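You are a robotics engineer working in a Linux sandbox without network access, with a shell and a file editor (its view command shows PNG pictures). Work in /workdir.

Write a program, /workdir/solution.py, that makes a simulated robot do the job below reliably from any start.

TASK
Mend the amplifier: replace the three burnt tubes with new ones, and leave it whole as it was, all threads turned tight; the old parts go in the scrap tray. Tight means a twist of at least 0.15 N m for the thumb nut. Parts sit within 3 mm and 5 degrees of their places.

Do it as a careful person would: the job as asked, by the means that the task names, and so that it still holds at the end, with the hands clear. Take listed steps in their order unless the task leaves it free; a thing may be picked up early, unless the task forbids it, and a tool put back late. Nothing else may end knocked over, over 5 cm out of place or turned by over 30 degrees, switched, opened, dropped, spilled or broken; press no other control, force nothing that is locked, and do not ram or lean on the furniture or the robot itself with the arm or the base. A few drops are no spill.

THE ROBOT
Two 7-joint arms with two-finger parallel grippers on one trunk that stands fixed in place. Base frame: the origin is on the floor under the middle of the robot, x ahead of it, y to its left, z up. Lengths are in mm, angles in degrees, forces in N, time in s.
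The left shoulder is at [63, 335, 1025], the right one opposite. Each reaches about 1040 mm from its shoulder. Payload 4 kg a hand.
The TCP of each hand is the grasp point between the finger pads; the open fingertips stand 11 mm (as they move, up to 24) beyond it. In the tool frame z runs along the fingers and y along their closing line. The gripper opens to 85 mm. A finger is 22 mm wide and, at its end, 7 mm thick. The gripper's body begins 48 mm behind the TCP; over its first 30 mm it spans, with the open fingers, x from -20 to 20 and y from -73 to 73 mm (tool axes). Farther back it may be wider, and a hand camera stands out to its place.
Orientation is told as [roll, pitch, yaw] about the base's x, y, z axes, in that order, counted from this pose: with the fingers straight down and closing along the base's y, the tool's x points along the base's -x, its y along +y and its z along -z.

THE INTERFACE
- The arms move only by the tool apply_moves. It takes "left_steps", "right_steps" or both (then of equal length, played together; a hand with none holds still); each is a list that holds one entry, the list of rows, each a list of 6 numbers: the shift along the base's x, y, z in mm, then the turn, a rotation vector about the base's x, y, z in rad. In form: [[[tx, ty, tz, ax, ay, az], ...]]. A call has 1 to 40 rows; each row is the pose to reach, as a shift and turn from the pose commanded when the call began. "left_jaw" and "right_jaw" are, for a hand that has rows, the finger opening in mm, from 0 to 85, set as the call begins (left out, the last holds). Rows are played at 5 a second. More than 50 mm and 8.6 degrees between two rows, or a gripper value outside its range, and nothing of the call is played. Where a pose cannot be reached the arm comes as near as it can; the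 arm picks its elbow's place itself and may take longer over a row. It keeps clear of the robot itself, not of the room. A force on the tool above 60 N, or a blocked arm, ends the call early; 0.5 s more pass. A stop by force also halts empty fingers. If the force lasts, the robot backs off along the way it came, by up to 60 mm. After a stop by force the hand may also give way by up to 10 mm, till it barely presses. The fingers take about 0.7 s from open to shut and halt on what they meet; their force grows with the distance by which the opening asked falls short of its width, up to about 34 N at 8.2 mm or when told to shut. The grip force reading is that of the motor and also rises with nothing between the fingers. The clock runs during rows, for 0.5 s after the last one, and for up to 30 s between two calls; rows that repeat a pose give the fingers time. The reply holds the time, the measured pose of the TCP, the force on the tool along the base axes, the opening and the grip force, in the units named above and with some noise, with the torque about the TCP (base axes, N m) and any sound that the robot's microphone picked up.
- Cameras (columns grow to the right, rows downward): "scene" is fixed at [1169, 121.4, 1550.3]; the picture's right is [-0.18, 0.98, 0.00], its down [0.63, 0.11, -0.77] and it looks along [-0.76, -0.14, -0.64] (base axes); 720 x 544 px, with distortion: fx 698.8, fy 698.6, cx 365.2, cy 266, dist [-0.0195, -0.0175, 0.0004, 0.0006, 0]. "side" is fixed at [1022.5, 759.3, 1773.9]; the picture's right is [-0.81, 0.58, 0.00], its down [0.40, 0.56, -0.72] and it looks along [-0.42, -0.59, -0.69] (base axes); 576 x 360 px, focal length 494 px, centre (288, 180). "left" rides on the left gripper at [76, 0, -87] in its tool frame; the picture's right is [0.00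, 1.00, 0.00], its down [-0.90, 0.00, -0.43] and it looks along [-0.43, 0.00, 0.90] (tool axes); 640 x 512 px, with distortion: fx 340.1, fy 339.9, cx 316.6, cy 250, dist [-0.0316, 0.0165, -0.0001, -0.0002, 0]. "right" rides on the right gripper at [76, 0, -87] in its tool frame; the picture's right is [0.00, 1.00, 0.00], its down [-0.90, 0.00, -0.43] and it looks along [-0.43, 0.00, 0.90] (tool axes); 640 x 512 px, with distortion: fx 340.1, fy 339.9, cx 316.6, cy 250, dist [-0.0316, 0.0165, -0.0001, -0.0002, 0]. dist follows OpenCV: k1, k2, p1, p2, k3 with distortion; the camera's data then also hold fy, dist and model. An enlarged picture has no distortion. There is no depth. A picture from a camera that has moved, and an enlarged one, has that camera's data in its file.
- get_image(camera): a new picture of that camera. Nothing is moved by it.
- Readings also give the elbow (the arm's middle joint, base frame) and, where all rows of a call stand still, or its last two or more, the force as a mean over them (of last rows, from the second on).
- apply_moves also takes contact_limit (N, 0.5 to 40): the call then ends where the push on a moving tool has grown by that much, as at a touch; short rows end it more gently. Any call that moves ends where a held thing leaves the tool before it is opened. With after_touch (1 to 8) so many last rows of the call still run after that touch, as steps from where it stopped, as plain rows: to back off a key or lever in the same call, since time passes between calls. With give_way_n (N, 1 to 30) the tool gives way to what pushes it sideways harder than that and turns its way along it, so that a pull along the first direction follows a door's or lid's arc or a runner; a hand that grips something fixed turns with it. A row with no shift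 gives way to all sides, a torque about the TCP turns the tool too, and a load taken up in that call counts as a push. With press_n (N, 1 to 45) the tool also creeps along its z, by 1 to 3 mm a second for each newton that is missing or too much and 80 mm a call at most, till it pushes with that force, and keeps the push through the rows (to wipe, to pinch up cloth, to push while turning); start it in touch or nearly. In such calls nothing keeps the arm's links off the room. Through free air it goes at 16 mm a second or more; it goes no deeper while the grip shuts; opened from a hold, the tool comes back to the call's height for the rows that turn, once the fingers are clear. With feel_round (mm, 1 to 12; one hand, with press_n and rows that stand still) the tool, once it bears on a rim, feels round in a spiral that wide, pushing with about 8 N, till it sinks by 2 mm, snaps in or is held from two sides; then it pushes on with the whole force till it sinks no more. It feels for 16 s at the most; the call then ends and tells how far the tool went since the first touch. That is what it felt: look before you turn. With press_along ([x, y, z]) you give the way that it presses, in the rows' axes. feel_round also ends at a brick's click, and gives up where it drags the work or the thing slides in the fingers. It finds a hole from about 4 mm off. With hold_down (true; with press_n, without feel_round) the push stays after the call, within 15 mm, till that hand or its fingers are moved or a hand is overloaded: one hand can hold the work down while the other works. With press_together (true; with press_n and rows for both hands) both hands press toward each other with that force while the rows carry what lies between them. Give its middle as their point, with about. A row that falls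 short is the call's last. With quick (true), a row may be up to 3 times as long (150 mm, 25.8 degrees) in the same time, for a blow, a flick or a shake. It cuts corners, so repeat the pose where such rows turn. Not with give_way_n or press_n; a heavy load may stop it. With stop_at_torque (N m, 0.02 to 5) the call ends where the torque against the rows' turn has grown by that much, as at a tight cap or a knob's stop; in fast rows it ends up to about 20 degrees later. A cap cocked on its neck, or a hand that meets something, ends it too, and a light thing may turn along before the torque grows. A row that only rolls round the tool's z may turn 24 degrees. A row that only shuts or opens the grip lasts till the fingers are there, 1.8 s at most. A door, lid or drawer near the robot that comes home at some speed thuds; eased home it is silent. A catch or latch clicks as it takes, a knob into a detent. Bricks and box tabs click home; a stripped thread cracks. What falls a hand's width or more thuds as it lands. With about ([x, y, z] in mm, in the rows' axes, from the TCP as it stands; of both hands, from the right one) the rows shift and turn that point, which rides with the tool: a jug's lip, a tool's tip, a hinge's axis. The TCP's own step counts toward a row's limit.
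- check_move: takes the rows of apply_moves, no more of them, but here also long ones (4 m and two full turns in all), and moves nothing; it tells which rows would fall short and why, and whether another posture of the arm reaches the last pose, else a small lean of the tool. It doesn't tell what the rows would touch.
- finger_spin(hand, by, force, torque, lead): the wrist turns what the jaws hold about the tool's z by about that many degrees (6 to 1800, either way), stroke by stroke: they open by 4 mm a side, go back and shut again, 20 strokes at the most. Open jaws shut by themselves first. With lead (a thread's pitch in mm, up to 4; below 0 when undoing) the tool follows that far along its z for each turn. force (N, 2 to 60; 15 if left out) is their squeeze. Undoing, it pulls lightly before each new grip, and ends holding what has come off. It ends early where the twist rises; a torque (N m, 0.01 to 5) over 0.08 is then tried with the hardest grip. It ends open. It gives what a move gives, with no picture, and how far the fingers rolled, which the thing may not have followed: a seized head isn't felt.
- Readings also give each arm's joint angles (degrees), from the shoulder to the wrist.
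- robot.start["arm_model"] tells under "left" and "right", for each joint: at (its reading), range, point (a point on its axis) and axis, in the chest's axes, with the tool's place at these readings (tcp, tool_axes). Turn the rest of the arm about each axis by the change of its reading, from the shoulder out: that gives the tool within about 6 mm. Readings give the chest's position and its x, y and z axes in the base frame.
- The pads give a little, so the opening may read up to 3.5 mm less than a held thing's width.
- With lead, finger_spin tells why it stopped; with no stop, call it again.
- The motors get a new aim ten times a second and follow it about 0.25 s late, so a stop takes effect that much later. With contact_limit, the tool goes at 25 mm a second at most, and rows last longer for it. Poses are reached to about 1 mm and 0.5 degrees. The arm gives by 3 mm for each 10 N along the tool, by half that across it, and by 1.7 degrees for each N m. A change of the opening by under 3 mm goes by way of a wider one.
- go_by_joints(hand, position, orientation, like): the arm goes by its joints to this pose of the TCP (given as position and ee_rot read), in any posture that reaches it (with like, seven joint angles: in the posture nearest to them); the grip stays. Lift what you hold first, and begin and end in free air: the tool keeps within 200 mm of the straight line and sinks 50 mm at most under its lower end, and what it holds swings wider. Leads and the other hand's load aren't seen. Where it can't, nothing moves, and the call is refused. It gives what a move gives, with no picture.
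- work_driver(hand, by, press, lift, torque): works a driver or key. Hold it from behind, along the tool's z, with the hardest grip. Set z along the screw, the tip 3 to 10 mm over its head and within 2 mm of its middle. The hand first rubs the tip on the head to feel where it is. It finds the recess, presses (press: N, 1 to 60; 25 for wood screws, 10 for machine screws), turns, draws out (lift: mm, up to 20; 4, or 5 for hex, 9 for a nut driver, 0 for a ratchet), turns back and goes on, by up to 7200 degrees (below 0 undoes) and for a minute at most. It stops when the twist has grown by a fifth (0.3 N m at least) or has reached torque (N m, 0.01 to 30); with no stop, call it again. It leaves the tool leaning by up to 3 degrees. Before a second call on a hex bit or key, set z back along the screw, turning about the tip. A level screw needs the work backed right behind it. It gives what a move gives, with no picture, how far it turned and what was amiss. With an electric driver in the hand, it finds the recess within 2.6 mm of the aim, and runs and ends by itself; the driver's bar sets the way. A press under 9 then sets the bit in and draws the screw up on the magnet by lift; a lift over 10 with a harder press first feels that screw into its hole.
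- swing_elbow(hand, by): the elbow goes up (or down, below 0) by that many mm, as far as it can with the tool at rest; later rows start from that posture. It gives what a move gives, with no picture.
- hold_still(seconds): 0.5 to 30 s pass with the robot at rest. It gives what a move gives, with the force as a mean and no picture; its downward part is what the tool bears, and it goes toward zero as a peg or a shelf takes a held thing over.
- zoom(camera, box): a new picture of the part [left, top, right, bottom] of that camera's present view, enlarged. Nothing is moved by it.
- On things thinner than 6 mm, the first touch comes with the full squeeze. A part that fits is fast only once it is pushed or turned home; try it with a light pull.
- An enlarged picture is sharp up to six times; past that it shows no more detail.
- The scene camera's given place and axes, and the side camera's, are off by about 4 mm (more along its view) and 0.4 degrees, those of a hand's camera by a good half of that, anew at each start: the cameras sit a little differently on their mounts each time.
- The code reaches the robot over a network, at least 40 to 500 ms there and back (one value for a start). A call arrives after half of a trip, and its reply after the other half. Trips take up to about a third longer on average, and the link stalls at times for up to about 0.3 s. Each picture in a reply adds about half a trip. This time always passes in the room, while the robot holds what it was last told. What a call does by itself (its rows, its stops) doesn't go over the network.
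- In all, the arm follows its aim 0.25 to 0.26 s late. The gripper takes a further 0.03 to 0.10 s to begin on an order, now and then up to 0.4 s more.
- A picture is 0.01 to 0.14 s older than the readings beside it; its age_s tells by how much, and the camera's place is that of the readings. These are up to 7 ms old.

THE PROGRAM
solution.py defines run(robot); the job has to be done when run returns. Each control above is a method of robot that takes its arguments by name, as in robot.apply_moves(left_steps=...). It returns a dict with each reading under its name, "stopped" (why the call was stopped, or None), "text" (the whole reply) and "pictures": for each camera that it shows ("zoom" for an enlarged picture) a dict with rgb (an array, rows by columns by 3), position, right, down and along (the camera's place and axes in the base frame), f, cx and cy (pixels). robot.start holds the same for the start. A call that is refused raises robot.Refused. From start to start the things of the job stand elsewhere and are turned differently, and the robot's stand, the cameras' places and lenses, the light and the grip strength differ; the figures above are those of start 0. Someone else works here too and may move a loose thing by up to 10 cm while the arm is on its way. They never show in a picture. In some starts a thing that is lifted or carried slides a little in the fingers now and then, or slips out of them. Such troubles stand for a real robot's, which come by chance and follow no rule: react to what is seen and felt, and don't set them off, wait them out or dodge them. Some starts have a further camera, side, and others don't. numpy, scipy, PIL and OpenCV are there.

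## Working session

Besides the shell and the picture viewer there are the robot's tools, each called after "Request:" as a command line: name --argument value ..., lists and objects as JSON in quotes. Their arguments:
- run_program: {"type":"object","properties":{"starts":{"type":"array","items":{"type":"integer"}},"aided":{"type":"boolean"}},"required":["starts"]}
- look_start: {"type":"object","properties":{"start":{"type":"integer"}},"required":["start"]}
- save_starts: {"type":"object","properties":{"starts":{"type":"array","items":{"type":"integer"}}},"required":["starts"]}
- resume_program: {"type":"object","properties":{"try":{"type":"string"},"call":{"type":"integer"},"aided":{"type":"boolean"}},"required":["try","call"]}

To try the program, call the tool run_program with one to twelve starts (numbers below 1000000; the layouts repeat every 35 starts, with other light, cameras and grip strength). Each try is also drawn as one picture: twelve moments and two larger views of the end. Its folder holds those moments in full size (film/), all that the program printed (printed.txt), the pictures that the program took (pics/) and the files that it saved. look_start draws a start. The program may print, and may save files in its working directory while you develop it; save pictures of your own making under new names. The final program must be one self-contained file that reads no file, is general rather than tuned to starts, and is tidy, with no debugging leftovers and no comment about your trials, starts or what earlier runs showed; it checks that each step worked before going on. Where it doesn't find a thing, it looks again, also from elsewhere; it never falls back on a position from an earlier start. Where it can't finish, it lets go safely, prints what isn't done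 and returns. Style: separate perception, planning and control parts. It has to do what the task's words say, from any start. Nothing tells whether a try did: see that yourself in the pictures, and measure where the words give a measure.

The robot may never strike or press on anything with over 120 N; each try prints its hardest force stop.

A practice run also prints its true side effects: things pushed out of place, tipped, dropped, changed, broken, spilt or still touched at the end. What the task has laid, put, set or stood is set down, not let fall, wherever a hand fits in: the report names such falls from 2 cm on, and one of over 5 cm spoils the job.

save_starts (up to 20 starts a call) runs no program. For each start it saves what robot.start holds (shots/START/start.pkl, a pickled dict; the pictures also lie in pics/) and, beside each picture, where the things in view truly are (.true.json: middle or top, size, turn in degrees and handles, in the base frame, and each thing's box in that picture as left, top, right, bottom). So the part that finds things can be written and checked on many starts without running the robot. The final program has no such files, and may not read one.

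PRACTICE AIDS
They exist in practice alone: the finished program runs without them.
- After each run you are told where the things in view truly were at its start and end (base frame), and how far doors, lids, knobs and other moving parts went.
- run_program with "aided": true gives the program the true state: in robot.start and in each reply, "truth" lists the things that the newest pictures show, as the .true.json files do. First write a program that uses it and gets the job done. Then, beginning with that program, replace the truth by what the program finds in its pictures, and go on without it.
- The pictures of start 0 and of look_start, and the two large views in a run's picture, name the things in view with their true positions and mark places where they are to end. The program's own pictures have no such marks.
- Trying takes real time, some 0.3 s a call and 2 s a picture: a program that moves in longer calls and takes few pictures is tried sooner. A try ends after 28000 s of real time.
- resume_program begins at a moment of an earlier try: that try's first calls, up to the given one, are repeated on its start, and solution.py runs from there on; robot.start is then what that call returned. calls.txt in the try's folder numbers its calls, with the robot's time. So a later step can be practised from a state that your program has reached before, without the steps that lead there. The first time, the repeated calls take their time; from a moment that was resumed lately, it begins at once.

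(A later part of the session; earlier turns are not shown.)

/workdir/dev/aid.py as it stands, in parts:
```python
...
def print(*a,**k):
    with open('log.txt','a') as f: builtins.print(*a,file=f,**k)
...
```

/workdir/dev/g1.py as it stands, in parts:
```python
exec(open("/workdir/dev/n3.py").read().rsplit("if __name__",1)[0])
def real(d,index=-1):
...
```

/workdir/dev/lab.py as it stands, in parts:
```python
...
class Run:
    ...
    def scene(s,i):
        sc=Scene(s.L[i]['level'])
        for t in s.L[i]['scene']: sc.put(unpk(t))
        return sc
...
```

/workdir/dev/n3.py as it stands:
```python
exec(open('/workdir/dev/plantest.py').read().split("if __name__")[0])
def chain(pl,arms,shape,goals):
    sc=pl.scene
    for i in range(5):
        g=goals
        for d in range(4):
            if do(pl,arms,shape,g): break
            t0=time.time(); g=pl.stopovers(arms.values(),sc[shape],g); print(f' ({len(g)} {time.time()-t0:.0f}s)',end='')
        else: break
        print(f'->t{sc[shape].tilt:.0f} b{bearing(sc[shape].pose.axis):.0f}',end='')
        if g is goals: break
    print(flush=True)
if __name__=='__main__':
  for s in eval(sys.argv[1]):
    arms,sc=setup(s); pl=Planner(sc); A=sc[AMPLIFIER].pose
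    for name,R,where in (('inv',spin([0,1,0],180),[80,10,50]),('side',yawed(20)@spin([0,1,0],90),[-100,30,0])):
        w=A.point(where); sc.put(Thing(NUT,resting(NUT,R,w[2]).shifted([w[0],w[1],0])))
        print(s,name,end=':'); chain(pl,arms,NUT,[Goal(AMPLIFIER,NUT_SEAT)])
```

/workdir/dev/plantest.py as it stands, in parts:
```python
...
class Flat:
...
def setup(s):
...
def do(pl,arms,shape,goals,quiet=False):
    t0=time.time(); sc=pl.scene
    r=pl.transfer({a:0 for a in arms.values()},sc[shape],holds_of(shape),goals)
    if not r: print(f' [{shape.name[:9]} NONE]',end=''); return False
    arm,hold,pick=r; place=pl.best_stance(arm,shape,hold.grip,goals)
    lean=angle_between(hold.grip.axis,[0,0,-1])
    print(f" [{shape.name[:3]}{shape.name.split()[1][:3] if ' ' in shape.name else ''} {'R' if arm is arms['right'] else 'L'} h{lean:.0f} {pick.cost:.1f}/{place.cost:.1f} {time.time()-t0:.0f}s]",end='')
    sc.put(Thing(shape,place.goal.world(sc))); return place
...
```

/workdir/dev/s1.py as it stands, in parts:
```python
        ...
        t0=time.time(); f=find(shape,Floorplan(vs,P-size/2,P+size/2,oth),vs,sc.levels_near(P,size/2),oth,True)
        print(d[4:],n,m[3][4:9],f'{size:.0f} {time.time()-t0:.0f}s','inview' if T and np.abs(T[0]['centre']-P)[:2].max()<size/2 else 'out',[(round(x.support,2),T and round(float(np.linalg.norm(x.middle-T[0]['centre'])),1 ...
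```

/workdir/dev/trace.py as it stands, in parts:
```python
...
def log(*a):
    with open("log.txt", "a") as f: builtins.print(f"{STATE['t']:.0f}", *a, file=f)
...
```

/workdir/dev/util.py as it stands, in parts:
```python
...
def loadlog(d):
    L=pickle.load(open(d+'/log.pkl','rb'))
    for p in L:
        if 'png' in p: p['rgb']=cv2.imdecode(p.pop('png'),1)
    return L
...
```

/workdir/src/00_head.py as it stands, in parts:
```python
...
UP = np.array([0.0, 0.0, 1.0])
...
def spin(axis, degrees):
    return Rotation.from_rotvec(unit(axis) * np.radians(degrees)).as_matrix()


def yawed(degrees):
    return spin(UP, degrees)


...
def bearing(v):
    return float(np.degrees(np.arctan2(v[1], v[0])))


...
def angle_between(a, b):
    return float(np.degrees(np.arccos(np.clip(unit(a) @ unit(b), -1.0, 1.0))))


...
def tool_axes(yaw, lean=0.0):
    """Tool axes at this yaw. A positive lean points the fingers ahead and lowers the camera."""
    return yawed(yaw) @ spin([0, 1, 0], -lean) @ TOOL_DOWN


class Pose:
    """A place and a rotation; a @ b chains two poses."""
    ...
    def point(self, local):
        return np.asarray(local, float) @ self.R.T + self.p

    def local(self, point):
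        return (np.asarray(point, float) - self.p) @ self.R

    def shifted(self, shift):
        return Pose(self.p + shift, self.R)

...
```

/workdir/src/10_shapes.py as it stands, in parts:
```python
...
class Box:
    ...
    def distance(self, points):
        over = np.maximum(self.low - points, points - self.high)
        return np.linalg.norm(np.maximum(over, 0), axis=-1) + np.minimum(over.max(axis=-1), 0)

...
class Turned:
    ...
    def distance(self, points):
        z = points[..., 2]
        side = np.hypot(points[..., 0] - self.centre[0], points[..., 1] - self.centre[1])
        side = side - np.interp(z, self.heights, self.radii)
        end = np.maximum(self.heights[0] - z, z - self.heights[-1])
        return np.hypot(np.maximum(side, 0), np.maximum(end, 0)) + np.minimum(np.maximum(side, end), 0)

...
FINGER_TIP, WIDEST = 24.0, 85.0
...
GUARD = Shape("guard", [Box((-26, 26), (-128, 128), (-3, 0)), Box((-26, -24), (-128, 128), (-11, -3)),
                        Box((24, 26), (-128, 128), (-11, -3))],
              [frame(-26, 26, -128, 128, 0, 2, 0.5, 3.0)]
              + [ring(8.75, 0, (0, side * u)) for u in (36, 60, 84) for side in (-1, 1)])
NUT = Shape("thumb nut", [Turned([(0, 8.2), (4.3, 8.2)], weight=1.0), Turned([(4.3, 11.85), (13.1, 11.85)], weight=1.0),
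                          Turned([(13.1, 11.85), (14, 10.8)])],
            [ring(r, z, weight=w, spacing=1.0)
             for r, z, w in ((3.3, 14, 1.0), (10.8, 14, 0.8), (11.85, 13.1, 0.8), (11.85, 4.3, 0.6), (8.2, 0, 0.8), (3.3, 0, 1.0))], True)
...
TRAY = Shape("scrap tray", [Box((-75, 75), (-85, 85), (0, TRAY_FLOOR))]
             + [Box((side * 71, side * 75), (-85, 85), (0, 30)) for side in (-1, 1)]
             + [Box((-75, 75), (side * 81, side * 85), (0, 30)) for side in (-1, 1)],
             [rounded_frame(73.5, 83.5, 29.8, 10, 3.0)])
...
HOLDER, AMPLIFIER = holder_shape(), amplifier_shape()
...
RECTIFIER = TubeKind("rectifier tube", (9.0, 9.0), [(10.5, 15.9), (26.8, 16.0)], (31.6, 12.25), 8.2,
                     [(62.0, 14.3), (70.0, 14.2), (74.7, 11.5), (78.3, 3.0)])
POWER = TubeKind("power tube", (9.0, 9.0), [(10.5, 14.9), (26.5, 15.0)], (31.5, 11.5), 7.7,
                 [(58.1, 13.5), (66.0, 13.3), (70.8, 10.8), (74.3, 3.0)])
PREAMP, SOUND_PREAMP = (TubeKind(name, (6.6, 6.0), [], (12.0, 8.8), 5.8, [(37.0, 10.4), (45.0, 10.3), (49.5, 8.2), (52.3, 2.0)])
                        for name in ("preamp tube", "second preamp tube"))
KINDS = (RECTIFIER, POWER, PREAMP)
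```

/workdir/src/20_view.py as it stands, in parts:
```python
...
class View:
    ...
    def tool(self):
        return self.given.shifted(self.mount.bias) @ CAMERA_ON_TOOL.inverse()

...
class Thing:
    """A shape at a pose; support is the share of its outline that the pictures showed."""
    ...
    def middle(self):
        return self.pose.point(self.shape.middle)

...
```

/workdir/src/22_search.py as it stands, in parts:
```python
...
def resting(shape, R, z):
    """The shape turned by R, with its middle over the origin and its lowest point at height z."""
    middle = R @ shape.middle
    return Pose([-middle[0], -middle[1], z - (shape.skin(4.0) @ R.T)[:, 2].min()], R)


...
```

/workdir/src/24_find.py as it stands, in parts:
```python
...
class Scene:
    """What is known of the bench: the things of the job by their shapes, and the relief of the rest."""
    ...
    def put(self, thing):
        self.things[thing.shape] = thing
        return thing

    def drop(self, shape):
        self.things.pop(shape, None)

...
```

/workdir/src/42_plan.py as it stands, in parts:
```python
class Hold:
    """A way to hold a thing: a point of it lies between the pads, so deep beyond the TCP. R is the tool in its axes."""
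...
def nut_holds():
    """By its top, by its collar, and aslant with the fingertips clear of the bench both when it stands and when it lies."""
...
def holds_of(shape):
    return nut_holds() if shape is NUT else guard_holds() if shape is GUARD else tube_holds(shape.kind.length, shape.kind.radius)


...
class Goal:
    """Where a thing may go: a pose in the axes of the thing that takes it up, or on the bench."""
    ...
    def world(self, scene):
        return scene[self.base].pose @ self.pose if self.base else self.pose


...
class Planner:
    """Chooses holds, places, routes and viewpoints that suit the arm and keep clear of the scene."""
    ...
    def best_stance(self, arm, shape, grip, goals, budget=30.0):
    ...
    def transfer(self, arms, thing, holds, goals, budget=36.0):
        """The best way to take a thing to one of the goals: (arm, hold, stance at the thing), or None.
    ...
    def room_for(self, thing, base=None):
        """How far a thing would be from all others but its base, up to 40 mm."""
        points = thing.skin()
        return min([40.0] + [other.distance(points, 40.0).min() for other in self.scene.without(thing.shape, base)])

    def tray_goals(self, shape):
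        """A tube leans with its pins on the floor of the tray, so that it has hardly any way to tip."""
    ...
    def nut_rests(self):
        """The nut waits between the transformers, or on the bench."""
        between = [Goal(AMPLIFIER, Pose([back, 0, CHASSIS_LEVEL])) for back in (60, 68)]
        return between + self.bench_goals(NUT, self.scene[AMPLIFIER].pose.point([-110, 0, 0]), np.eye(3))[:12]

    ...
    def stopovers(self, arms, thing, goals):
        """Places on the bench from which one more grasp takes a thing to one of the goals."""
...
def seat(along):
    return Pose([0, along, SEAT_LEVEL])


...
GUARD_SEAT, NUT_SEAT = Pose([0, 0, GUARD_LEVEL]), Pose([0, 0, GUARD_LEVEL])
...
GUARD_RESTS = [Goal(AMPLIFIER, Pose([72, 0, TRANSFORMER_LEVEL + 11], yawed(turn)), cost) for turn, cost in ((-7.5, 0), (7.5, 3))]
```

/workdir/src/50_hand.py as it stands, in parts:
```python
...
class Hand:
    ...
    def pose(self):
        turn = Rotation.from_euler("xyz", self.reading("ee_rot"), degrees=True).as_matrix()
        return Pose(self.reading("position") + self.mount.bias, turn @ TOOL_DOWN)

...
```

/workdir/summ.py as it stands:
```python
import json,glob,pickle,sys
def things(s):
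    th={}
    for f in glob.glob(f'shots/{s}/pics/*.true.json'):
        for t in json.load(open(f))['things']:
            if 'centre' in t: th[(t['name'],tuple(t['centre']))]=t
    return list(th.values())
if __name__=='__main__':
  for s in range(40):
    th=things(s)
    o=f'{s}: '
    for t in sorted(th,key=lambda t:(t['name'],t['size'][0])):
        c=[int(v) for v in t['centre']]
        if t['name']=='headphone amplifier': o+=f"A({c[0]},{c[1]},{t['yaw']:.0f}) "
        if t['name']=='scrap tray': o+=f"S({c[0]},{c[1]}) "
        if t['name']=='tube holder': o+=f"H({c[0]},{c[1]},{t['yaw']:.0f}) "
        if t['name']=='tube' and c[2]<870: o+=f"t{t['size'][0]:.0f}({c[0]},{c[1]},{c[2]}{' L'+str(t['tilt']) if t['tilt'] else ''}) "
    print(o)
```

```bash
cd /workdir && grep -l crack runs/024_*/log.txt; for d in runs/024_*; do echo "== $d"; grep " find#.* new " $d/log.txt | sed 's/<new [a-z]* tube//g; s/ tube//' | cut -c1-150; done | head -120
```

```text
== runs/024_start61
152  find#28 2s new rectifier  [570.3 193.4 838.5] tilt0 b0.0 s0.52 >
152  find#28 1s new power  [726.7 192.7 836.3] tilt0 b-0.0 s0.57 >
152  find#28 2s new preamp  [624.  354.6 825.2] tilt0 b-0.0 s0.56 >
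738  find#57 1s new power  [726.  192.7 836.6] tilt0 b-0.0 s0.67 >
826  find#65 1s new preamp  [623.9 354.7 825.6] tilt0 b-0.0 s0.61 >
920  find#73 1s new rectifier  [570.5 193.4 838.6] tilt0 b-0.0 s0.63 >
== runs/024_start62
111  find#28 3s new rectifier  [757.3  66.4 839.3] tilt0 b-0.0 s0.58 >
111  find#28 1s new power  [706.5 138.9 837.5] tilt0 b-0.0 s0.60 >
111  find#28 2s new preamp  [674.5 290.9 826.5] tilt0 b0.0 s0.45 >
691  find#57 2s new power  [706.1 138.9 837.4] tilt0 b-0.0 s0.70 >
778  find#65 1s new rectifier  [756.7  66.3 839.3] tilt0 b-0.0 s0.64 >
862  find#73 1s new preamp  [674.1 290.7 826.4] tilt0 b0.0 s0.59 >
== runs/024_start64
106  find#28 2s new rectifier  [679.4 188.6 839.8] tilt0 b-0.0 s0.61 >
106  find#28 1s new power  [700.3  17.7 837.7] tilt0 b0.0 s0.51 >
106  find#28 2s new preamp  [545.4 172.6 826.7] tilt0 b0.0 s0.46 >
640  find#57 2s new rectifier  [679.  188.5 839.9] tilt0 b-0.0 s0.66 >
716  find#65 1s new power  [700.   17.7 837.8] tilt0 b0.0 s0.67 >
804  find#73 1s new preamp  [545.  172.6 826.8] tilt0 b0.0 s0.57 >
== runs/024_start67
133  find#28 1s new rectifier  [668.4 206.1 839.7] tilt0 b-0.0 s0.62 >
133  find#28 1s new power  [715.6 248.1 837.7] tilt0 b-0.0 s0.68 >
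133  find#28 1s new preamp  [623.4 377.2 826.6] tilt0 b-0.0 s0.61 >
680  find#56 1s new power  [715.6 248.4 837.7] tilt0 b0.0 s0.71 >
766  find#64 1s new rectifier  [668.2 206.2 839.7] tilt0 b0.0 s0.66 >
846  find#72 1s new preamp  [623.5 377.3 826.9] tilt0 b-0.0 s0.63 >
== runs/024_start700
107  find#28 2s new rectifier  [603.5 236.1 840. ] tilt0 b-0.0 s0.55 >
107  find#28 1s new power  [564.7 303.4 838. ] tilt0 b0.0 s0.60 >
107  find#28 8s new preamp  [612.4 301.1 810.9] tilt90 b168.5 s0.33 >  [ 789.1 -153.1  812. ] tilt88 b2.4 s0.19 >  [818.  303.7 811.7] tilt93 b89.0 s0
659  find#56 1s new power  [564.6 303.4 838.4] tilt0 b-0.0 s0.67 >
732  find#64 1s new rectifier  [603.7 236.1 840.5] tilt0 b0.0 s0.62 >
809  find#72 9s new preamp  [612.8 300.8 811.8] tilt91 b167.7 s0.47 >  [678.  245.2 840.3] tilt0 b-0.0 s0.23 >
== runs/024_start701
131  find#28 2s new rectifier  [681.1 363.8 840.1] tilt0 b0.0 s0.61 >
131  find#28 1s new power  [634.6 170.4 852.2] tilt0 b-0.0 s0.55 >
131  find#28 1s new preamp  [509.  275.5 827.3] tilt0 b-0.0 s0.55 >
735  find#56 1s new rectifier  [681.3 363.9 840.1] tilt0 b-0.0 s0.64 >
827  find#64 1s new preamp  [509.2 275.9 827.3] tilt0 b-0.0 s0.56 >
921  find#72 1s new power  [634.6 170.4 851.8] tilt0 b-0.0 s0.62 >
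== runs/024_start702
115  find#28 2s new rectifier  [643.8 325.8 839. ] tilt0 b0.0 s0.62 >
115  find#28 1s new power  [793.1 301.5 837.3] tilt0 b-0.0 s0.62 >
115  find#28 1s new preamp  [627.3 198.2 826.2] tilt0 b-0.0 s0.49 >
654  find#56 1s new rectifier  [643.8 325.6 839.2] tilt0 b0.0 s0.64 >
736  find#64 1s new power  [792.5 301.3 837.6] tilt0 b-0.0 s0.70 >
837  find#72 1s new preamp  [627.5 198.3 826.3] tilt0 b-0.0 s0.57 >
== runs/024_start706
140  find#28 2s new rectifier  [536.6 138.5 838.8] tilt0 b-0.0 s0.55 >
140  find#28 1s new power  [676.8 237.5 837.2] tilt0 b-0.0 s0.55 >
140  find#28 9s new preamp  [778.5 428.8 810.6] tilt93 b90.8 s0.41 >
689  find#57 1s new power  [676.6 237.6 837.4] tilt0 b-0.0 s0.69 >
773  find#65 1s new rectifier  [536.8 138.5 839.1] tilt0 b0.0 s0.59 >
850  find#73 10s new preamp  [781.9 429.3 812.4] tilt68 b0.1 s0.26 >  [750.4 432.4 814.8] tilt111 b179.7 s0.22 >  [754.7 473.7 812.7] tilt70 b-0.5 s0.
878  find#76 11s new preamp  [782.2 433.1 813.2] tilt72 b-0.7 s0.19 >  [782.5 486.4 812.3] tilt72 b-1.0 s0.19 >  [738.1 570.1 811.7] tilt95 b3.5 s0.18
904  find#79 11s new preamp  [781.5 426.2 814.3] tilt70 b0.5 s0.19 >  [781.6 452.2 814.1] tilt70 b-0.3 s0.19 >  [766.9 279.1 811.6] tilt90 b-1.1 s0.15
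936  find#82 12s new preamp  [786.7 100.  813.8] tilt77 b1.2 s0.25 >  [739.5  58.2 811. ] tilt91 b0.1 s0.24 >  [786.9  82.5 812.7] tilt77 b-1.8 s0.22 
963  find#85 9s new preamp  [439.7 597.4 810.6] tilt88 b-179.4 s0.20 >  [443.4 549.3 814.4] tilt71 b179.1 s0.15 >  [442.6 517.2 812.2] tilt72 b177.9 s
989  find#88 14s new preamp  [524.1 166.2 810. ] tilt92 b176.4 s0.37 >  [437.4 341.8 810.8] tilt94 b179.9 s0.16 >  [588.6 162.3 839.4] tilt0 b0.0 s0.1
1016  find#91 9s new preamp  [524.2 166.1 809.9] tilt91 b176.1 s0.46 >  [588.8 109.4 825.9] tilt0 b0.0 s0.16 >
== runs/024_start713
159  find#28 2s new rectifier  [733.5 183.1 839.3] tilt0 b0.0 s0.62 >
159  find#28 1s new power  [759.9  80.2 837.3] tilt0 b-0.0 s0.57 >
159  find#28 8s new preamp  [672.6 345.  810.1] tilt89 b58.4 s0.34 >  [ 790.5 -202.4  810.8] tilt88 b2.1 s0.19 >  [835.9 -92.2 810.4] tilt91 b-89.6 s0
769  find#57 1s new rectifier  [733.5 182.8 839.4] tilt0 b0.0 s0.66 >
869  find#65 1s new power  [760.   80.1 837.4] tilt0 b0.0 s0.65 >
956  find#73 8s new preamp  [672.8 344.5 810.2] tilt90 b58.6 s0.44 >
== runs/024_start719
112  find#28 2s new rectifier  [649.2 346.3 839. ] tilt0 b-0.0 s0.49 >
112  find#28 1s new power  [660.1 153.3 850.9] tilt0 b-0.0 s0.50 >
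112  find#28 7s new preamp  [ 839.9 -202.6  810.3] tilt92 b179.6 s0.15 >  [876.5 330.5 812.6] tilt88 b-179.9 s0.14 >
112  find#28 22s new preamp  [ 841.7 -168.6  814. ] tilt74 b1.4 s0.18 >  [854.2 148.4 812.9] tilt75 b-2.5 s0.17 >  [ 841.9 -203.5  814. ] tilt76 b1.5 
652  find#58 1s new power  [660.1 153.3 850.4] tilt0 b0.0 s0.57 >
727  find#66 1s new rectifier  [649.1 345.7 838.7] tilt0 b-0.0 s0.60 >
805  find#74 13s new preamp  [795.5 204.9 825.7] tilt0 b-0.0 s0.37 >  [539.1 329.1 807.6] tilt89 b180.0 s0.17 >  [658.  211.4 825.6] tilt89 b19.2 s0.1
838  find#77 1s new preamp  [795.2 206.2 825.8] tilt0 b-0.0 s0.52 >
== runs/024_start728
117  find#28 1s new rectifier  [740.3 -76.5 840. ] tilt0 b-0.0 s0.56 >
117  find#28 7s new power  [455.5  86.2 814.4] tilt97 b-151.0 s0.44 >
117  find#28 7s new preamp  [716.  177.2 827.1] tilt0 b0.0 s0.35 >  [772.6 428.7 812.1] tilt91 b89.7 s0.28 >  [ 742.1 -253.3  812. ] tilt88 b2.6 s0.20
700  find#59 1s new rectifier  [740.1 -77.2 840.2] tilt0 b-0.0 s0.60 >
797  find#67 1s new preamp  [715.5 176.9 827. ] tilt0 b0.0 s0.49 >
899  find#75 5s new power  [455.7  86.1 814.2] tilt95 b-151.0 s0.52 >
== runs/024_start731
118  find#28 8s new rectifier  [702.8 325.  814.4] tilt91 b15.8 s0.45 >
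118  find#28 1s new power  [609.5 435.7 836.9] tilt0 b0.0 s0.54 >
118  find#28 2s new preamp  [531.2 307.3 825.8] tilt0 b-0.0 s0.53 >
690  find#57 1s new power  [609.6 435.5 837. ] tilt0 b0.0 s0.69 >
772  find#65 1s new preamp  [531.4 307.5 825.9] tilt0 b-0.0 s0.57 >
854  find#73 13s new rectifier  [702.6 324.8 815.4] tilt90 b15.5 s0.47 >  [785.9 388.7 817.8] tilt90 b179.9 s0.21 >  [631.6 238.4 822.7] tilt77 b-88.5
943  find#78 14s new rectifier  [616.5 493.8 815.4] tilt90 b119.9 s0.48 >
```

View /workdir/runs/024_start731/film.png

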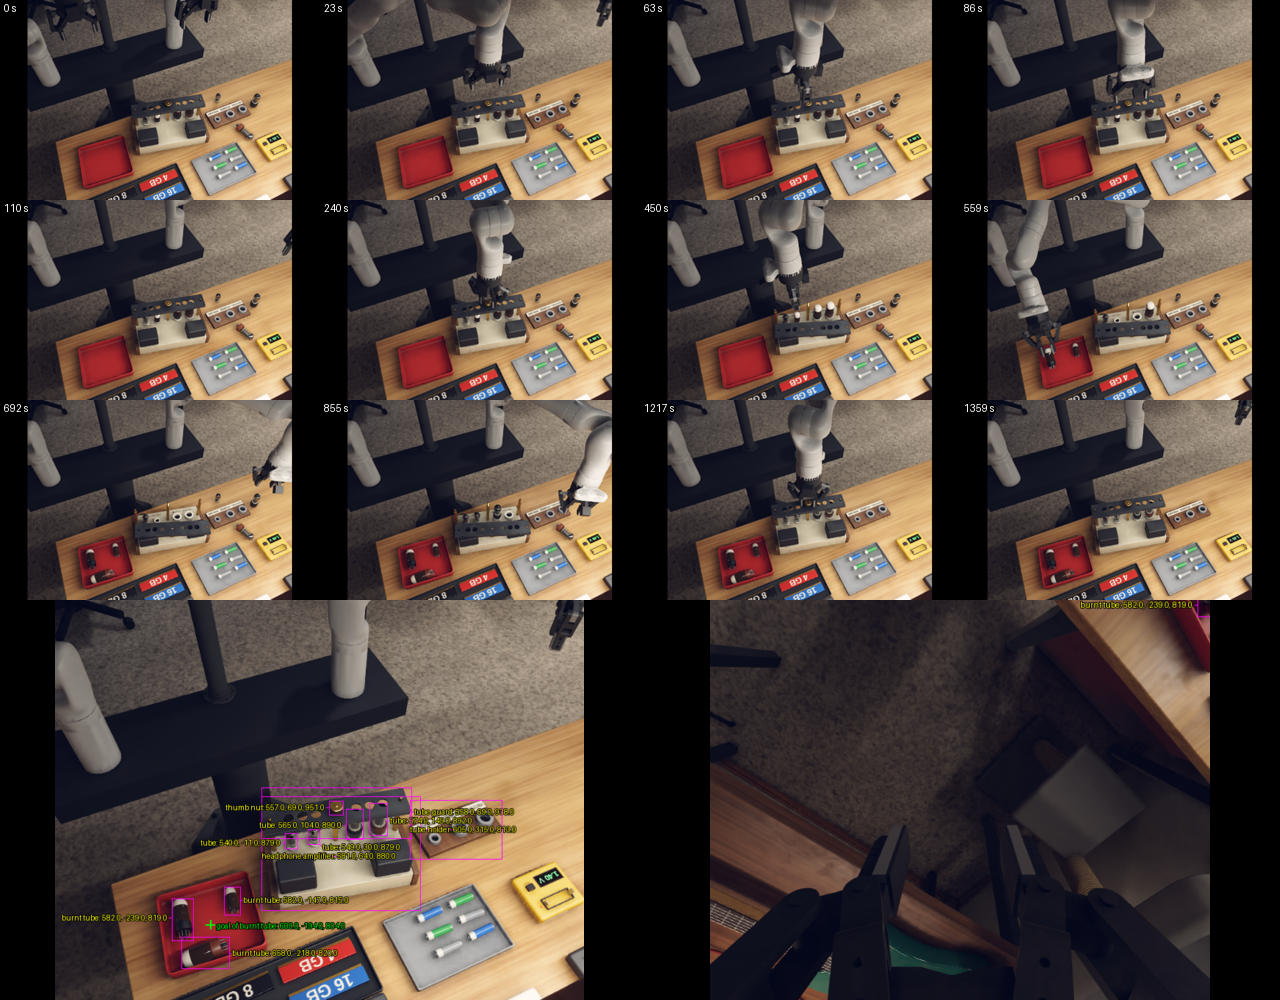

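```bash
cd /workdir && ls shots | tr '\n' ' '; ls shots/3 shots/3/pics; python summ.py | head -35
```

```text
0 1 10 11 12 13 14 15 16 17 18 19 2 20 21 22 23 24 25 26 27 28 29 3 30 31 32 33 34 35 36 37 38 39 4 5 6 7 8 9 shots/3:
pics
start.pkl

shots/3/pics:
000_left.json
000_left.png
000_left.true.json
000_right.json
000_right.png
000_right.true.json
000_scene.json
000_scene.png
000_scene.true.json
000_side.json
000_side.png
000_side.true.json
0: A(625,-8,-85) S(625,-281) t21(614,301,811 L90) t30(565,304,837) t32(604,236,839) 
1: A(588,-15,-90) S(581,-261) t21(509,277,826) t30(634,171,851) t32(681,365,839) H(592,241,-83) 
2: A(654,-25,-96) t21(627,199,826) t30(792,302,837) t32(643,326,839) 
3: A(580,-150,-91) t21(563,248,826) t30(681,248,837) t32(512,139,839) 
4: A(588,-86,-85) S(568,-362) t21(741,108,826) t30(511,177,837) t32(578,308,839) H(615,183,-91) 
5: A(643,-88,-85) t21(784,-72,826) t30(714,297,837) t32(623,123,853) H(634,162,-78) 
6: A(574,-107,-78) S(589,-365) t21(524,167,810 L90) t30(676,238,837) t32(536,139,839) H(605,165,-90) 
7: A(620,-103,-83) t21(589,67,826) t30(747,38,837) t32(701,288,839) H(657,157,-90) 
8: A(627,-141,-87) S(660,-392) t21(737,228,826) t30(575,52,837) t32(748,-32,839) 
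9: A(648,-86,-95) S(614,-354) t21(587,113,811 L90) t30(686,126,851) t32(552,116,839) H(649,162,-76) 
10: A(684,-111,-79) t21(708,110,826) t30(589,78,837) t32(653,281,839) 
11: A(634,-30,-89) S(654,-321) t21(722,240,826) t30(592,207,837) t32(594,168,822 L106) 
12: A(646,-27,-83) t21(610,162,826) t30(769,20,837) t32(783,227,839) 
13: A(618,-51,-86) S(656,-319) t21(672,345,810 L90) t30(759,80,837) t32(733,183,839) H(613,238,-120) 
14: A(634,-113,-89) S(627,-370) t21(758,119,826) t30(783,19,837) t32(722,304,839) 
15: A(623,-131,-87) t21(630,225,826) t30(698,254,837) t32(560,144,815 L92) H(662,109,-93) 
16: A(630,-145,-72) S(620,-430) t21(586,34,826) t30(742,184,837) t32(573,124,839) 
17: A(568,-147,-93) t21(508,83,826) t30(628,46,851) t32(715,120,839) H(616,122,-76) 
18: A(632,-97,-79) S(591,-385) t21(726,112,826) t30(648,314,837) t32(583,159,839) H(655,165,-90) 
19: A(675,-55,-97) t21(794,206,826) t30(659,153,851) t32(648,346,839) 
20: A(604,-157,-87) t21(546,31,826) t30(536,252,837) t32(683,37,839) H(570,146,-93) 
21: A(557,-51,-88) t21(528,183,840) t30(690,321,837) t32(636,334,839) H(534,248,-80) 
22: A(552,-13,-83) S(586,-260) t21(528,283,826) t30(684,117,837) t32(614,414,839) 
23: A(624,11,-103) t21(557,205,826) t30(747,208,837) t32(588,383,839) 
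24: A(630,-153,-97) S(625,-441) t21(756,92,826) t30(734,236,837) t32(764,142,839) H(594,144,-116) 
25: A(558,-17,-87) S(558,-291) t21(694,291,826) t30(580,155,837) t32(523,282,839) H(641,296,-75) 
26: A(628,-40,-78) t21(623,355,826) t30(725,193,837) t32(570,193,839) H(630,211,-85) 
27: A(576,-96,-100) S(551,-358) t21(674,292,826) t30(706,140,837) t32(757,67,839) 
28: A(568,-111,-98) t21(715,178,826) t30(455,87,814 L96) t32(740,-77,839) H(548,167,-62) 
29: A(565,-1,-94) t21(544,172,826) t30(699,17,837) t32(678,188,839) 
30: A(576,-89,-100) S(571,-387) t21(563,68,810 L90) t30(534,277,837) t32(752,111,839) 
31: A(581,64,-102) S(608,-193) t21(531,307,826) t30(609,435,837) t32(702,324,816 L92) H(605,315,-90) 
32: A(569,1,-80) S(545,-259) t21(623,377,826) t30(715,248,837) t32(668,206,839) H(549,296,-95) 
33: A(676,-48,-69) S(671,-335) t21(630,236,826) t30(799,195,837) t32(686,282,853) 
34: A(644,-10,-99) S(614,-272) t21(679,392,826) t30(730,268,814 L93) t32(698,197,816 L92) H(628,267,-107) 
```

```bash
cd /workdir && cat > dev/g4.py <<'EOF'
exec(open("/workdir/dev/n3.py").read().rsplit("if __name__",1)[0])
def layout(seed):
    rng=np.random.default_rng(seed); U=rng.uniform
    arms,_=setup(seed%40); sc=Scene(800.); sc.relief=Flat()
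    c=np.array([U(548,688),U(-165,70),800]); A=Pose(c,yawed(U(-15,22)))@Pose([-23.5,0,0])
    sc.put(Thing(AMPLIFIER,A)); sc.put(Thing(GUARD,A@GUARD_SEAT)); sc.put(Thing(NUT,A@NUT_SEAT))
    for sh,u in ((SOUND_PREAMP.new,-82),(PREAMP.burnt,-40),(POWER.burnt,36),(RECTIFIER.burnt,82)): sc.put(Thing(sh,A@seat(u)))
    pl=Planner(sc)
    def place(make,room):
        while True:
            t=make()
            if pl.room_for(t)>room and 450<t.middle[0]<800: return sc.put(t)
    place(lambda:Thing(TRAY,Pose(c+[U(-42,42),U(-300,-245),0],yawed(U(-13,13)))),8)
    H=place(lambda:Thing(HOLDER,Pose(c+[U(-40,85),U(235,315),0],yawed(U(-30,30)))),8)
    for k,u in zip(KINDS,(58,0,-58)):
        r=U(); sh=k.new
        if r<0.1:
            sc.put(Thing(sh,H.pose@Pose([10,u,14]))); continue
        def make():
            if r<0.35: R=yawed(U(0,360))@spin([0,1,0],90 if k is PREAMP else 92); p=H.pose.point([U(-100,100),U(-130,130),0])
            else: R=np.eye(3); p=H.pose.point([U(-120,190),U(-260,140),0])
            return Thing(sh,resting(sh,R,800).shifted(p*[1,1,0]))
        place(make,2 if r<0.35 else 10)
    return arms,sc,pl
def chain2(pl,arms,shape,goals):
    sc=pl.scene
    for i in range(5):
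        g=goals
        for d in range(4):
            if do(pl,arms,shape,g): break
            g=pl.stopovers(arms.values(),sc[shape],g)
        else:
            t=sc[shape]; print(' FAIL',shape.name,t.middle,f't{t.tilt:.0f} b{bearing(t.pose.axis):.0f}','amp',sc[AMPLIFIER].pose.local(t.middle),'hold',sc[HOLDER].pose.local(t.middle),end=''); return False
        if g is goals: return True
if __name__=='__main__':
  for seed in eval(sys.argv[1]):
    arms,sc,pl=layout(seed); print(seed,sc[AMPLIFIER].pose.p[:2].round(),end=':')
    chain2(pl,arms,NUT,pl.nut_rests()); chain2(pl,arms,GUARD,GUARD_RESTS)
    for k in KINDS[::-1]:
        if chain2(pl,arms,k.burnt,pl.tray_goals(k.burnt)):
            q=sc[k.burnt].pose; sc.put(Thing(k.burnt,Pose([*q.p[:2],804+k.burnt.high[0]],yawed(bearing(q.axis))@spin([0,1,0],90))))
    for k,u in sorted(zip(KINDS,(82,36,-40)),key=lambda ku:sc[ku[0].new].tilt>5):
        chain2(pl,arms,k.new,[Goal(AMPLIFIER,seat(u))])
    chain2(pl,arms,GUARD,[Goal(AMPLIFIER,GUARD_SEAT)]); chain2(pl,arms,NUT,[Goal(AMPLIFIER,NUT_SEAT)])
    if not pl.transfer({a:0 for a in arms.values()},sc[NUT],nut_holds()[:1],[Goal(AMPLIFIER,NUT_SEAT)]): print(' FAIL straddle',end='')
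    print(flush=True)
EOF
export OMP_NUM_THREADS=1 OPENBLAS_NUM_THREADS=1
(timeout 560 python dev/g4.py "range(0,200,2)" > /tmp/a.txt 2>&1 & timeout 560 python dev/g4.py "range(1,200,2)" > /tmp/b.txt 2>&1; wait); wc -l /tmp/a.txt /tmp/b.txt; head -3 /tmp/a.txt; grep -ho "^[0-9]* \[[^]]*\]\|FAIL[^[]*\[[^]]*\][^[]*\[[^]]*\][^[]*\[[^]]*\]\|FAIL straddle" /tmp/a.txt /tmp/b.txt | grep -B1 FAIL
```

```text
   25 /tmp/a.txt
   26 /tmp/b.txt
   51 total
0 [614. -96.]: [thunut R h0 2.0/1.8 2s] [gua R h15 0.1/0.7 1s] [burpre R h20 2.7/6.2 6s] [burpow R h12 0.3/1.5 1s] [burrec R h12 0.3/1.2 1s] [newrec R h20 6.4/0.4 1s] [newpow L h12 0.4/0.6 0s] [newpre L h12 0.0/2.6 0s] [gua R h15 0.7/0.1 0s] [thunut R h0 0.0/2.0 1s]
2 [ 562. -101.]: [thunut R h0 2.0/2.5 4s] [gua L h25 0.2/0.4 0s] [burpre R h20 1.0/6.6 4s] [burpow L h12 0.3/1.3 2s] [burrec R h12 0.3/1.2 1s] [newrec L h12 0.1/0.2 0s] [newpow L h20 0.4/0.4 0s] [newpre R h12 0.0/0.6 0s] [gua L h25 0.4/0.2 0s] [thunut R h0 0.0/2.0 0s]
4 [658. -53.]: [thunut R h0 3.2/1.1 1s] [gua L h25 0.2/1.1 0s] [burpre R h12 0.5/2.4 3s] [burpow R h12 0.3/1.2 1s] [burrec R h12 0.3/2.5 1s] [newrec L h12 0.0/1.0 0s] [newpow L h12 0.0/0.5 0s] [newpre R h45 0.7/2.1 1s] [gua L h25 1.1/0.2 0s] [thunut R h0 0.0/3.2 1s]
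14 [641. -85.]
FAIL new power tube [647.11  92.21 814.62] t92 b-46 amp [ 39.49 172.51  14.62] hold [ -68.35 -122.34   14.62]
--
18 [580.   5.]
FAIL new preamp tube [716.68  73.32 826.15] t0 b0 amp [130.3   78.56  26.15] hold [  77.66 -209.49   26.15]
--
22 [ 576. -113.]
FAIL new power tube [726.72 120.64 814.62] t92 b133 amp [ 99.76 259.72  14.62] hold [ 82.97 -28.7   14.62]
FAIL new preamp tube [730.74 157.94 810.4 ] t90 b149 amp [ 96.1  297.05  10.4 ] hold [69.66  6.37 10.4 ]
--
9 [ 647. -101.]
FAIL new preamp tube [776.97 -65.33 826.15] t0 b0 amp [133.87  18.36  26.15] hold [ 166.2  -224.11   26.15]
--
35 [573. -65.]
FAIL new power tube [686.34   1.54 837.15] t0 b0 amp [128.97  24.86  37.15] hold [  -9.05 -259.59   37.15]
37 [624.  -4.]
FAIL new power tube [783.47  34.68 837.15] t0 b0 amp [147.65  72.65  37.15] hold [ 115.09 -167.65   37.15]
--
43 [ 617. -149.]
FAIL new preamp tube [667.42  -2.55 810.4 ] t90 b150 amp [ 13.25 154.39  10.4 ] hold [ -17.09 -105.74   10.4 ]
45 [605. -46.]
FAIL new preamp tube [739.6   -5.55 826.15] t0 b0 amp [139.98   8.78  26.15] hold [  75.25 -241.24   26.15]
```

```bash
cd /workdir && cat > dev/g5.py <<'EOF'
exec(open("/workdir/dev/n3.py").read().rsplit("if __name__",1)[0])
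import re
rows=[]
for s in range(35):
    arms,sc=setup(s); A=sc[AMPLIFIER]
    if HOLDER not in sc:
        for d in sorted(glob.glob('runs/0[12]*_start*'))[::-1]:
            if int(d.split('start')[-1])%35==s and int(d[5:8])>=17 and os.path.exists(d+'/log.pkl'):
                try:
                    R=Run(d); s0=R.scene([i for i,p in enumerate(R.L) if 'recheck' in p['tag']][0]); sc.put(s0[HOLDER]); break
                except Exception as e: pass
    for k in KINDS:
        if k.new in sc:
            t=sc[k.new]; l=A.pose.local(t.middle)
            dA=A.distance(t.middle[None],400.)[0]
            h=sc[HOLDER].pose.local(t.middle) if HOLDER in sc else np.full(3,np.nan)
            dH=sc[HOLDER].distance(np.r_[t.middle[:2],807][None],400.)[0] if HOLDER in sc else np.nan
            dT=min(np.linalg.norm((sc[o.new].middle-t.middle)[:2]) for o in KINDS if o is not k and o.new in sc)
            rows.append((dA,s,k.name[:3],l[:2].round(),round(t.tilt),h[:2].round(),round(dH,0),round(dT)))
for r in sorted(rows,key=lambda r:r[0])[:26]: print(round(r[0]),*r[1:])
print('lying')
for r in rows:
    if r[4]>5: print(round(r[0]),*r[1:])
print(sorted(r[6] for r in rows if r[6]==r[6])); print(sorted(r[7] for r in rows)[:24])
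EOF
python dev/g5.py 2>&1 | sed 's/np.float64//g'
```

```text
17 30 pre [-17. 152.] 90 [nan nan] nan 194
36 25 pow [ 54. 171.] 0 [ -95. -120.] 68.0 139
36 29 pre [-10. 171.] 0 [nan nan] nan 135
38 7 pre [ 13. 173.] 0 [-68. -90.] 31.0 161
49 16 pre [ 37. 184.] 0 [nan nan] nan 91
50 8 rec [150. 103.] 0 [nan nan] nan 192
51 12 pow [151.  32.] 0 [nan nan] nan 207
51 1 pow [ 70. 186.] 0 [ 33. -75.] -4.0 164
55 29 pow [156.  27.] 0 [nan nan] nan 172
56 20 rec [113. 190.] 0 [ 119. -103.] 83.0 137
56 20 pre [-25. 191.] 0 [ -18. -116.] 31.0 137
57 12 pre [ 11. 192.] 0 [nan nan] nan 185
58 23 pre [-85. 174.] 0 [nan nan] nan 181
59 9 pre [-55. 193.] 90 [-72. -33.] 35.0 35
60 8 pow [-18. 195.] 0 [nan nan] nan 192
61 17 pow [ 73. 196.] 0 [ -7. -77.] -7.0 114
64 11 rec [-13. 199.] 106 [nan nan] nan 39
65 7 pow [167. 124.] 0 [  90. -119.] 63.0 161
65 5 pre [165.   4.] 0 [  98. -260.] 185.0 253
65 29 rec [123. 196.] 0 [nan nan] nan 135
69 10 pow [-34. 204.] 0 [nan nan] nan 123
69 22 pow [170. 113.] 0 [nan nan] nan 228
69 19 pow [-18. 204.] 0 [nan nan] nan 145
71 13 pow [173. 121.] 0 [205. -64.] 168.0 106
73 14 pow [175. 129.] 0 [nan nan] nan 103
74 32 rec [157. 185.] 0 [126. -79.] 89.0 63
lying
174 0 pre [ 39. 309.] 90 [nan nan] nan 49
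143 6 pre [ 32. 278.] 90 [-81.   2.] 44.0 30
59 9 pre [-55. 193.] 90 [-72. -33.] 35.0 35
64 11 rec [-13. 199.] 106 [nan nan] nan 39
256 13 pre [105. 391.] 90 [ -2. 122.] 37.0 173
143 15 rec [-25. 278.] 92 [-104.   30.] 66.0 107
86 28 pow [-116.  180.] 96 [-120.  -27.] 82.0 275
17 30 pre [-17. 152.] 90 [nan nan] nan 194
144 31 rec [ 88. 279.] 92 [97.  9.] 60.0 145
78 34 rec [ 44. 213.] 92 [ 87. -46.] 50.0 78
153 34 pow [ 65. 288.] 93 [97. 31.] 60.0 78
[(-7.0), (-7.0), (-7.0), (-7.0), (-4.0), (12.0), (19.0), (24.0), (29.0), (29.0), (31.0), (31.0), (32.0), (34.0), (34.0), (34.0), (35.0), (35.0), (36.0), (37.0), (39.0), (40.0), (44.0), (46.0), (49.0), (50.0), (56.0), (58.0), (59.0), (60.0), (60.0), (62.0), (63.0), (64.0), (66.0), (66.0), (68.0), (68.0), (71.0), (75.0), (76.0), (77.0), (78.0), (80.0), (82.0), (83.0), (89.0), (90.0), (94.0), (115.0), (116.0), (129.0), (131.0), (132.0), (168.0), (185.0), (221.0)]
[30, 30, 35, 35, 39, 39, 49, 49, 51, 51, 56, 56, 63, 63, 66, 72, 72, 74, 74, 78, 78, 89, 89, 91]
```

```bash
cd /workdir && cat > dev/g6.py <<'EOF'
exec(open("/workdir/dev/g4.py").read().rsplit("if __name__",1)[0])
def state(seed,kind):
    arms,sc,pl=layout(seed); A=sc[AMPLIFIER].pose
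    sc.put(Thing(NUT,A@Pose([60,0,50]))); sc.put(Thing(GUARD,GUARD_RESTS[0].world(sc)))
    for k in KINDS: sc.drop(k.burnt)
    for k,u in sorted(zip(KINDS,(82,36,-40)),key=lambda ku:sc[ku[0].new].tilt>5):
        if k is kind: break
        sc.put(Thing(k.new,A@seat(u)))
    return arms,sc,pl
if __name__=='__main__':
  for seed,kind in eval(sys.argv[1]):
    arms,sc,pl=state(seed,kind); sh=kind.new; t=sc[sh]; L,r=kind.length,kind.radius
    print('==',seed,sh.name,t.middle,f't{t.tilt:.0f} b{bearing(t.pose.axis):.0f}',sc[AMPLIFIER].pose.local(t.middle))
    for guard in (1,0):
        if not guard: sc.drop(GUARD)
        std=[(h,round(hold.cost,1),round(p.cost,1)) for hold in holds_of(sh) for h,a in arms.items() for p in [pl.best_stance(a,sh,hold.grip,[Goal(None,t.pose)])] if p]
        print(' guard',guard,'standard',std[:6])
        ok=[]
        if t.tilt<5: H=[(z,lean,d) for z in (L-14,L-10) for lean in (-36,-28,-20,-12,-4,5,12,20,28,36) for d in (11,17,21)]
        else: H=[(z,lean,FINGER_TIP-o) for z in (14,L*0.35,L*0.55,L-12) for lean in (-115,-102,-90,-78,-65,65,78,90,102,115) for o in (2,5)]
        for z,lean,d in H:
            hold=Hold([0,0,z],tool_axes(0,lean),d,0)
            for h,a in arms.items():
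                p=pl.best_stance(a,sh,hold.grip,[Goal(None,t.pose)])
                if p: ok.append((round(p.cost,1),h[0],round(z),lean,d,round(angle_between(p.tool.axis,-UP)),round(np.degrees(np.arcsin(p.tool.R[2,1])))))
        print('   ',len(ok),sorted(ok)[:7],flush=True)
EOF
export OMP_NUM_THREADS=1 OPENBLAS_NUM_THREADS=1
(timeout 560 python dev/g6.py "[(18,PREAMP),(9,PREAMP),(35,POWER),(37,POWER),(45,PREAMP)]" > /tmp/a.txt 2>&1 & timeout 560 python dev/g6.py "[(14,POWER),(22,POWER),(22,PREAMP),(43,PREAMP)]" > /tmp/b.txt 2>&1; wait); cat /tmp/a.txt /tmp/b.txt | sed 's/np.float64//g'
```

```text
== 18 new preamp tube [716.68  73.32 826.15] t0 b0 [130.3   78.56  26.15]
 guard 1 standard []
    0 []
 guard 0 standard [('left', 0.6, (4.1)), ('left', 2, (1.4))]
    12 [((1.2), 'l', 38, -4, 21, 4, 0), ((1.2), 'l', 42, -4, 17, 4, 0), ((1.2), 'l', 42, -4, 21, 4, 0), ((1.3), 'l', 38, -4, 17, 4, 0), ((1.4), 'l', 38, -4, 11, 4, 0), ((1.4), 'l', 42, -4, 11, 4, 0), ((3.3), 'l', 42, 5, 21, 5, 0)]
== 9 new preamp tube [776.97 -65.33 826.15] t0 b0 [133.87  18.36  26.15]
 guard 1 standard []
    0 []
 guard 0 standard [('right', 0, (2.4)), ('right', 3, (1.9)), ('right', 4, (2.3)), ('left', 4, (3.5))]
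    41 [((1.3), 'r', 42, -20, 11, 20, 0), ((1.3), 'r', 42, -20, 17, 20, 0), ((1.4), 'r', 42, -20, 21, 20, 0), ((1.8), 'r', 42, -12, 11, 12, 0), ((1.8), 'r', 42, -12, 17, 12, 0), ((1.8), 'r', 42, -12, 21, 12, 0), ((1.9), 'r', 38, -20, 21, 20, 0)]
== 35 new power tube [686.34   1.54 837.15] t0 b0 [128.97  24.86  37.15]
 guard 1 standard []
    16 [((1.7), 'l', 64, -4, 21, 4, 0), ((2.3), 'r', 64, -4, 21, 4, 0), ((5.0), 'r', 64, 5, 21, 5, 0), ((5.2), 'l', 64, 5, 21, 5, 0), ((5.2), 'r', 64, -4, 17, 4, 0), ((5.5), 'r', 60, -4, 21, 4, 0), ((5.6), 'l', 64, -4, 17, 4, 0)]
 guard 0 standard [('right', 0, (0.1)), ('left', 0, (0.1)), ('right', 0.3, (2.8)), ('left', 0.3, (4.4)), ('right', 0.6, (1.3)), ('left', 0.6, (1.1))]
    107 [((0.0), 'l', 60, -12, 11, 12, 0), ((0.0), 'l', 60, -12, 17, 12, 0), ((0.0), 'l', 64, -12, 11, 12, 0), ((0.0), 'l', 64, -12, 21, 12, 0), ((0.0), 'r', 60, -12, 11, 12, 0), ((0.0), 'r', 60, -12, 17, 12, 0), ((0.0), 'r', 64, -12, 11, 12, 0)]
== 37 new power tube [783.47  34.68 837.15] t0 b0 [147.65  72.65  37.15]
 guard 1 standard []
    0 []
 guard 0 standard [('left', 0.3, (2.4)), ('right', 0.9, (5.5)), ('left', 0.9, (5.7)), ('left', 4, (0.4)), ('right', 5, (2.3)), ('left', 5, (0.7))]
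    58 [((0.3), 'l', 64, -28, 11, 28, 0), ((0.3), 'l', 64, -28, 17, 28, 0), ((0.3), 'l', 64, -28, 21, 28, 0), ((0.4), 'l', 60, -20, 11, 20, 0), ((0.4), 'l', 60, -20, 17, 20, 0), ((0.4), 'l', 60, -20, 21, 20, 0), ((0.4), 'l', 64, -20, 17, 20, 0)]
== 45 new preamp tube [739.6   -5.55 826.15] t0 b0 [139.98   8.78  26.15]
 guard 1 standard []
    0 []
 guard 0 standard [('right', 0, (1.9)), ('left', 0, (1.9)), ('right', 0.3, (16.2)), ('left', 0.3, (18.4)), ('right', 3, (1.1)), ('left', 3, (1.5))]
    60 [((0.1), 'l', 38, -20, 21, 20, 0), ((0.1), 'l', 42, -20, 17, 20, 0), ((0.1), 'l', 42, -20, 21, 20, 0), ((0.2), 'l', 38, -20, 17, 20, 0), ((0.2), 'l', 42, -20, 11, 20, 0), ((0.4), 'l', 38, -20, 11, 20, 0), ((0.4), 'r', 38, -20, 17, 20, 0)]
== 14 new power tube [647.11  92.21 814.62] t92 b-46 [ 39.49 172.51  14.62]
 guard 1 standard []
    56 [((0.1), 'l', 14, -102, 19.0, 10, 0), ((0.1), 'l', 14, -102, 22.0, 10, 0), ((0.1), 'l', 26, -102, 19.0, 10, 0), ((0.1), 'l', 26, -102, 22.0, 10, 0), ((0.1), 'l', 41, -102, 19.0, 18, 15), ((0.1), 'l', 41, -102, 22.0, 18, 15), ((0.3), 'l', 14, -115, 19.0, 23, 0)]
 guard 0 standard []
    58 [((0.1), 'l', 14, -102, 19.0, 10, 0), ((0.1), 'l', 14, -102, 22.0, 10, 0), ((0.1), 'l', 14, -90, 19.0, 2, 0), ((0.1), 'l', 14, -90, 22.0, 2, 0), ((0.1), 'l', 26, -102, 19.0, 10, 0), ((0.1), 'l', 26, -102, 22.0, 10, 0), ((0.1), 'l', 41, -102, 19.0, 18, 15)]
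== 22 new power tube [726.72 120.64 814.62] t92 b133 [ 99.76 259.72  14.62]
 guard 1 standard []
    58 [((0.1), 'l', 14, 78, 22.0, 14, 0), ((0.2), 'l', 14, 78, 19.0, 14, 0), ((0.2), 'l', 14, 90, 19.0, 15, -15), ((0.2), 'l', 14, 90, 22.0, 15, -15), ((0.3), 'l', 14, 65, 19.0, 27, 0), ((0.3), 'l', 14, 65, 22.0, 27, 0), ((0.3), 'l', 26, 90, 22.0, 15, -15)]
 guard 0 standard []
    58 [((0.1), 'l', 14, 78, 22.0, 14, 0), ((0.2), 'l', 14, 78, 19.0, 14, 0), ((0.2), 'l', 14, 90, 19.0, 15, -15), ((0.2), 'l', 14, 90, 22.0, 15, -15), ((0.3), 'l', 14, 65, 19.0, 27, 0), ((0.3), 'l', 14, 65, 22.0, 27, 0), ((0.3), 'l', 26, 90, 22.0, 15, -15)]
== 22 new preamp tube [730.74 157.94 810.4 ] t90 b149 [ 96.1  297.05  10.4 ]
 guard 1 standard [('left', 3.3, (0.5)), ('left', 4, (0.3)), ('left', 4.5, (0.0)), ('left', 4.5, (0.7))]
    30 [((0.0), 'l', 14, 78, 19.0, 12, 0), ((0.0), 'l', 14, 78, 22.0, 12, 0), ((0.0), 'l', 18, 78, 19.0, 12, 0), ((0.0), 'l', 18, 78, 22.0, 12, 0), ((0.0), 'l', 29, 78, 19.0, 12, 0), ((0.0), 'l', 29, 78, 22.0, 12, 0), ((0.1), 'l', 29, 90, 22.0, 15, -15)]
 guard 0 standard [('left', 3.3, (0.5)), ('left', 4, (0.3)), ('left', 4.5, (0.0)), ('left', 4.5, (0.7))]
    30 [((0.0), 'l', 14, 78, 19.0, 12, 0), ((0.0), 'l', 14, 78, 22.0, 12, 0), ((0.0), 'l', 18, 78, 19.0, 12, 0), ((0.0), 'l', 18, 78, 22.0, 12, 0), ((0.0), 'l', 29, 78, 19.0, 12, 0), ((0.0), 'l', 29, 78, 22.0, 12, 0), ((0.1), 'l', 29, 90, 22.0, 15, -15)]
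== 43 new preamp tube [667.42  -2.55 810.4 ] t90 b150 [ 13.25 154.39  10.4 ]
 guard 1 standard []
    0 []
 guard 0 standard []
    0 []
```

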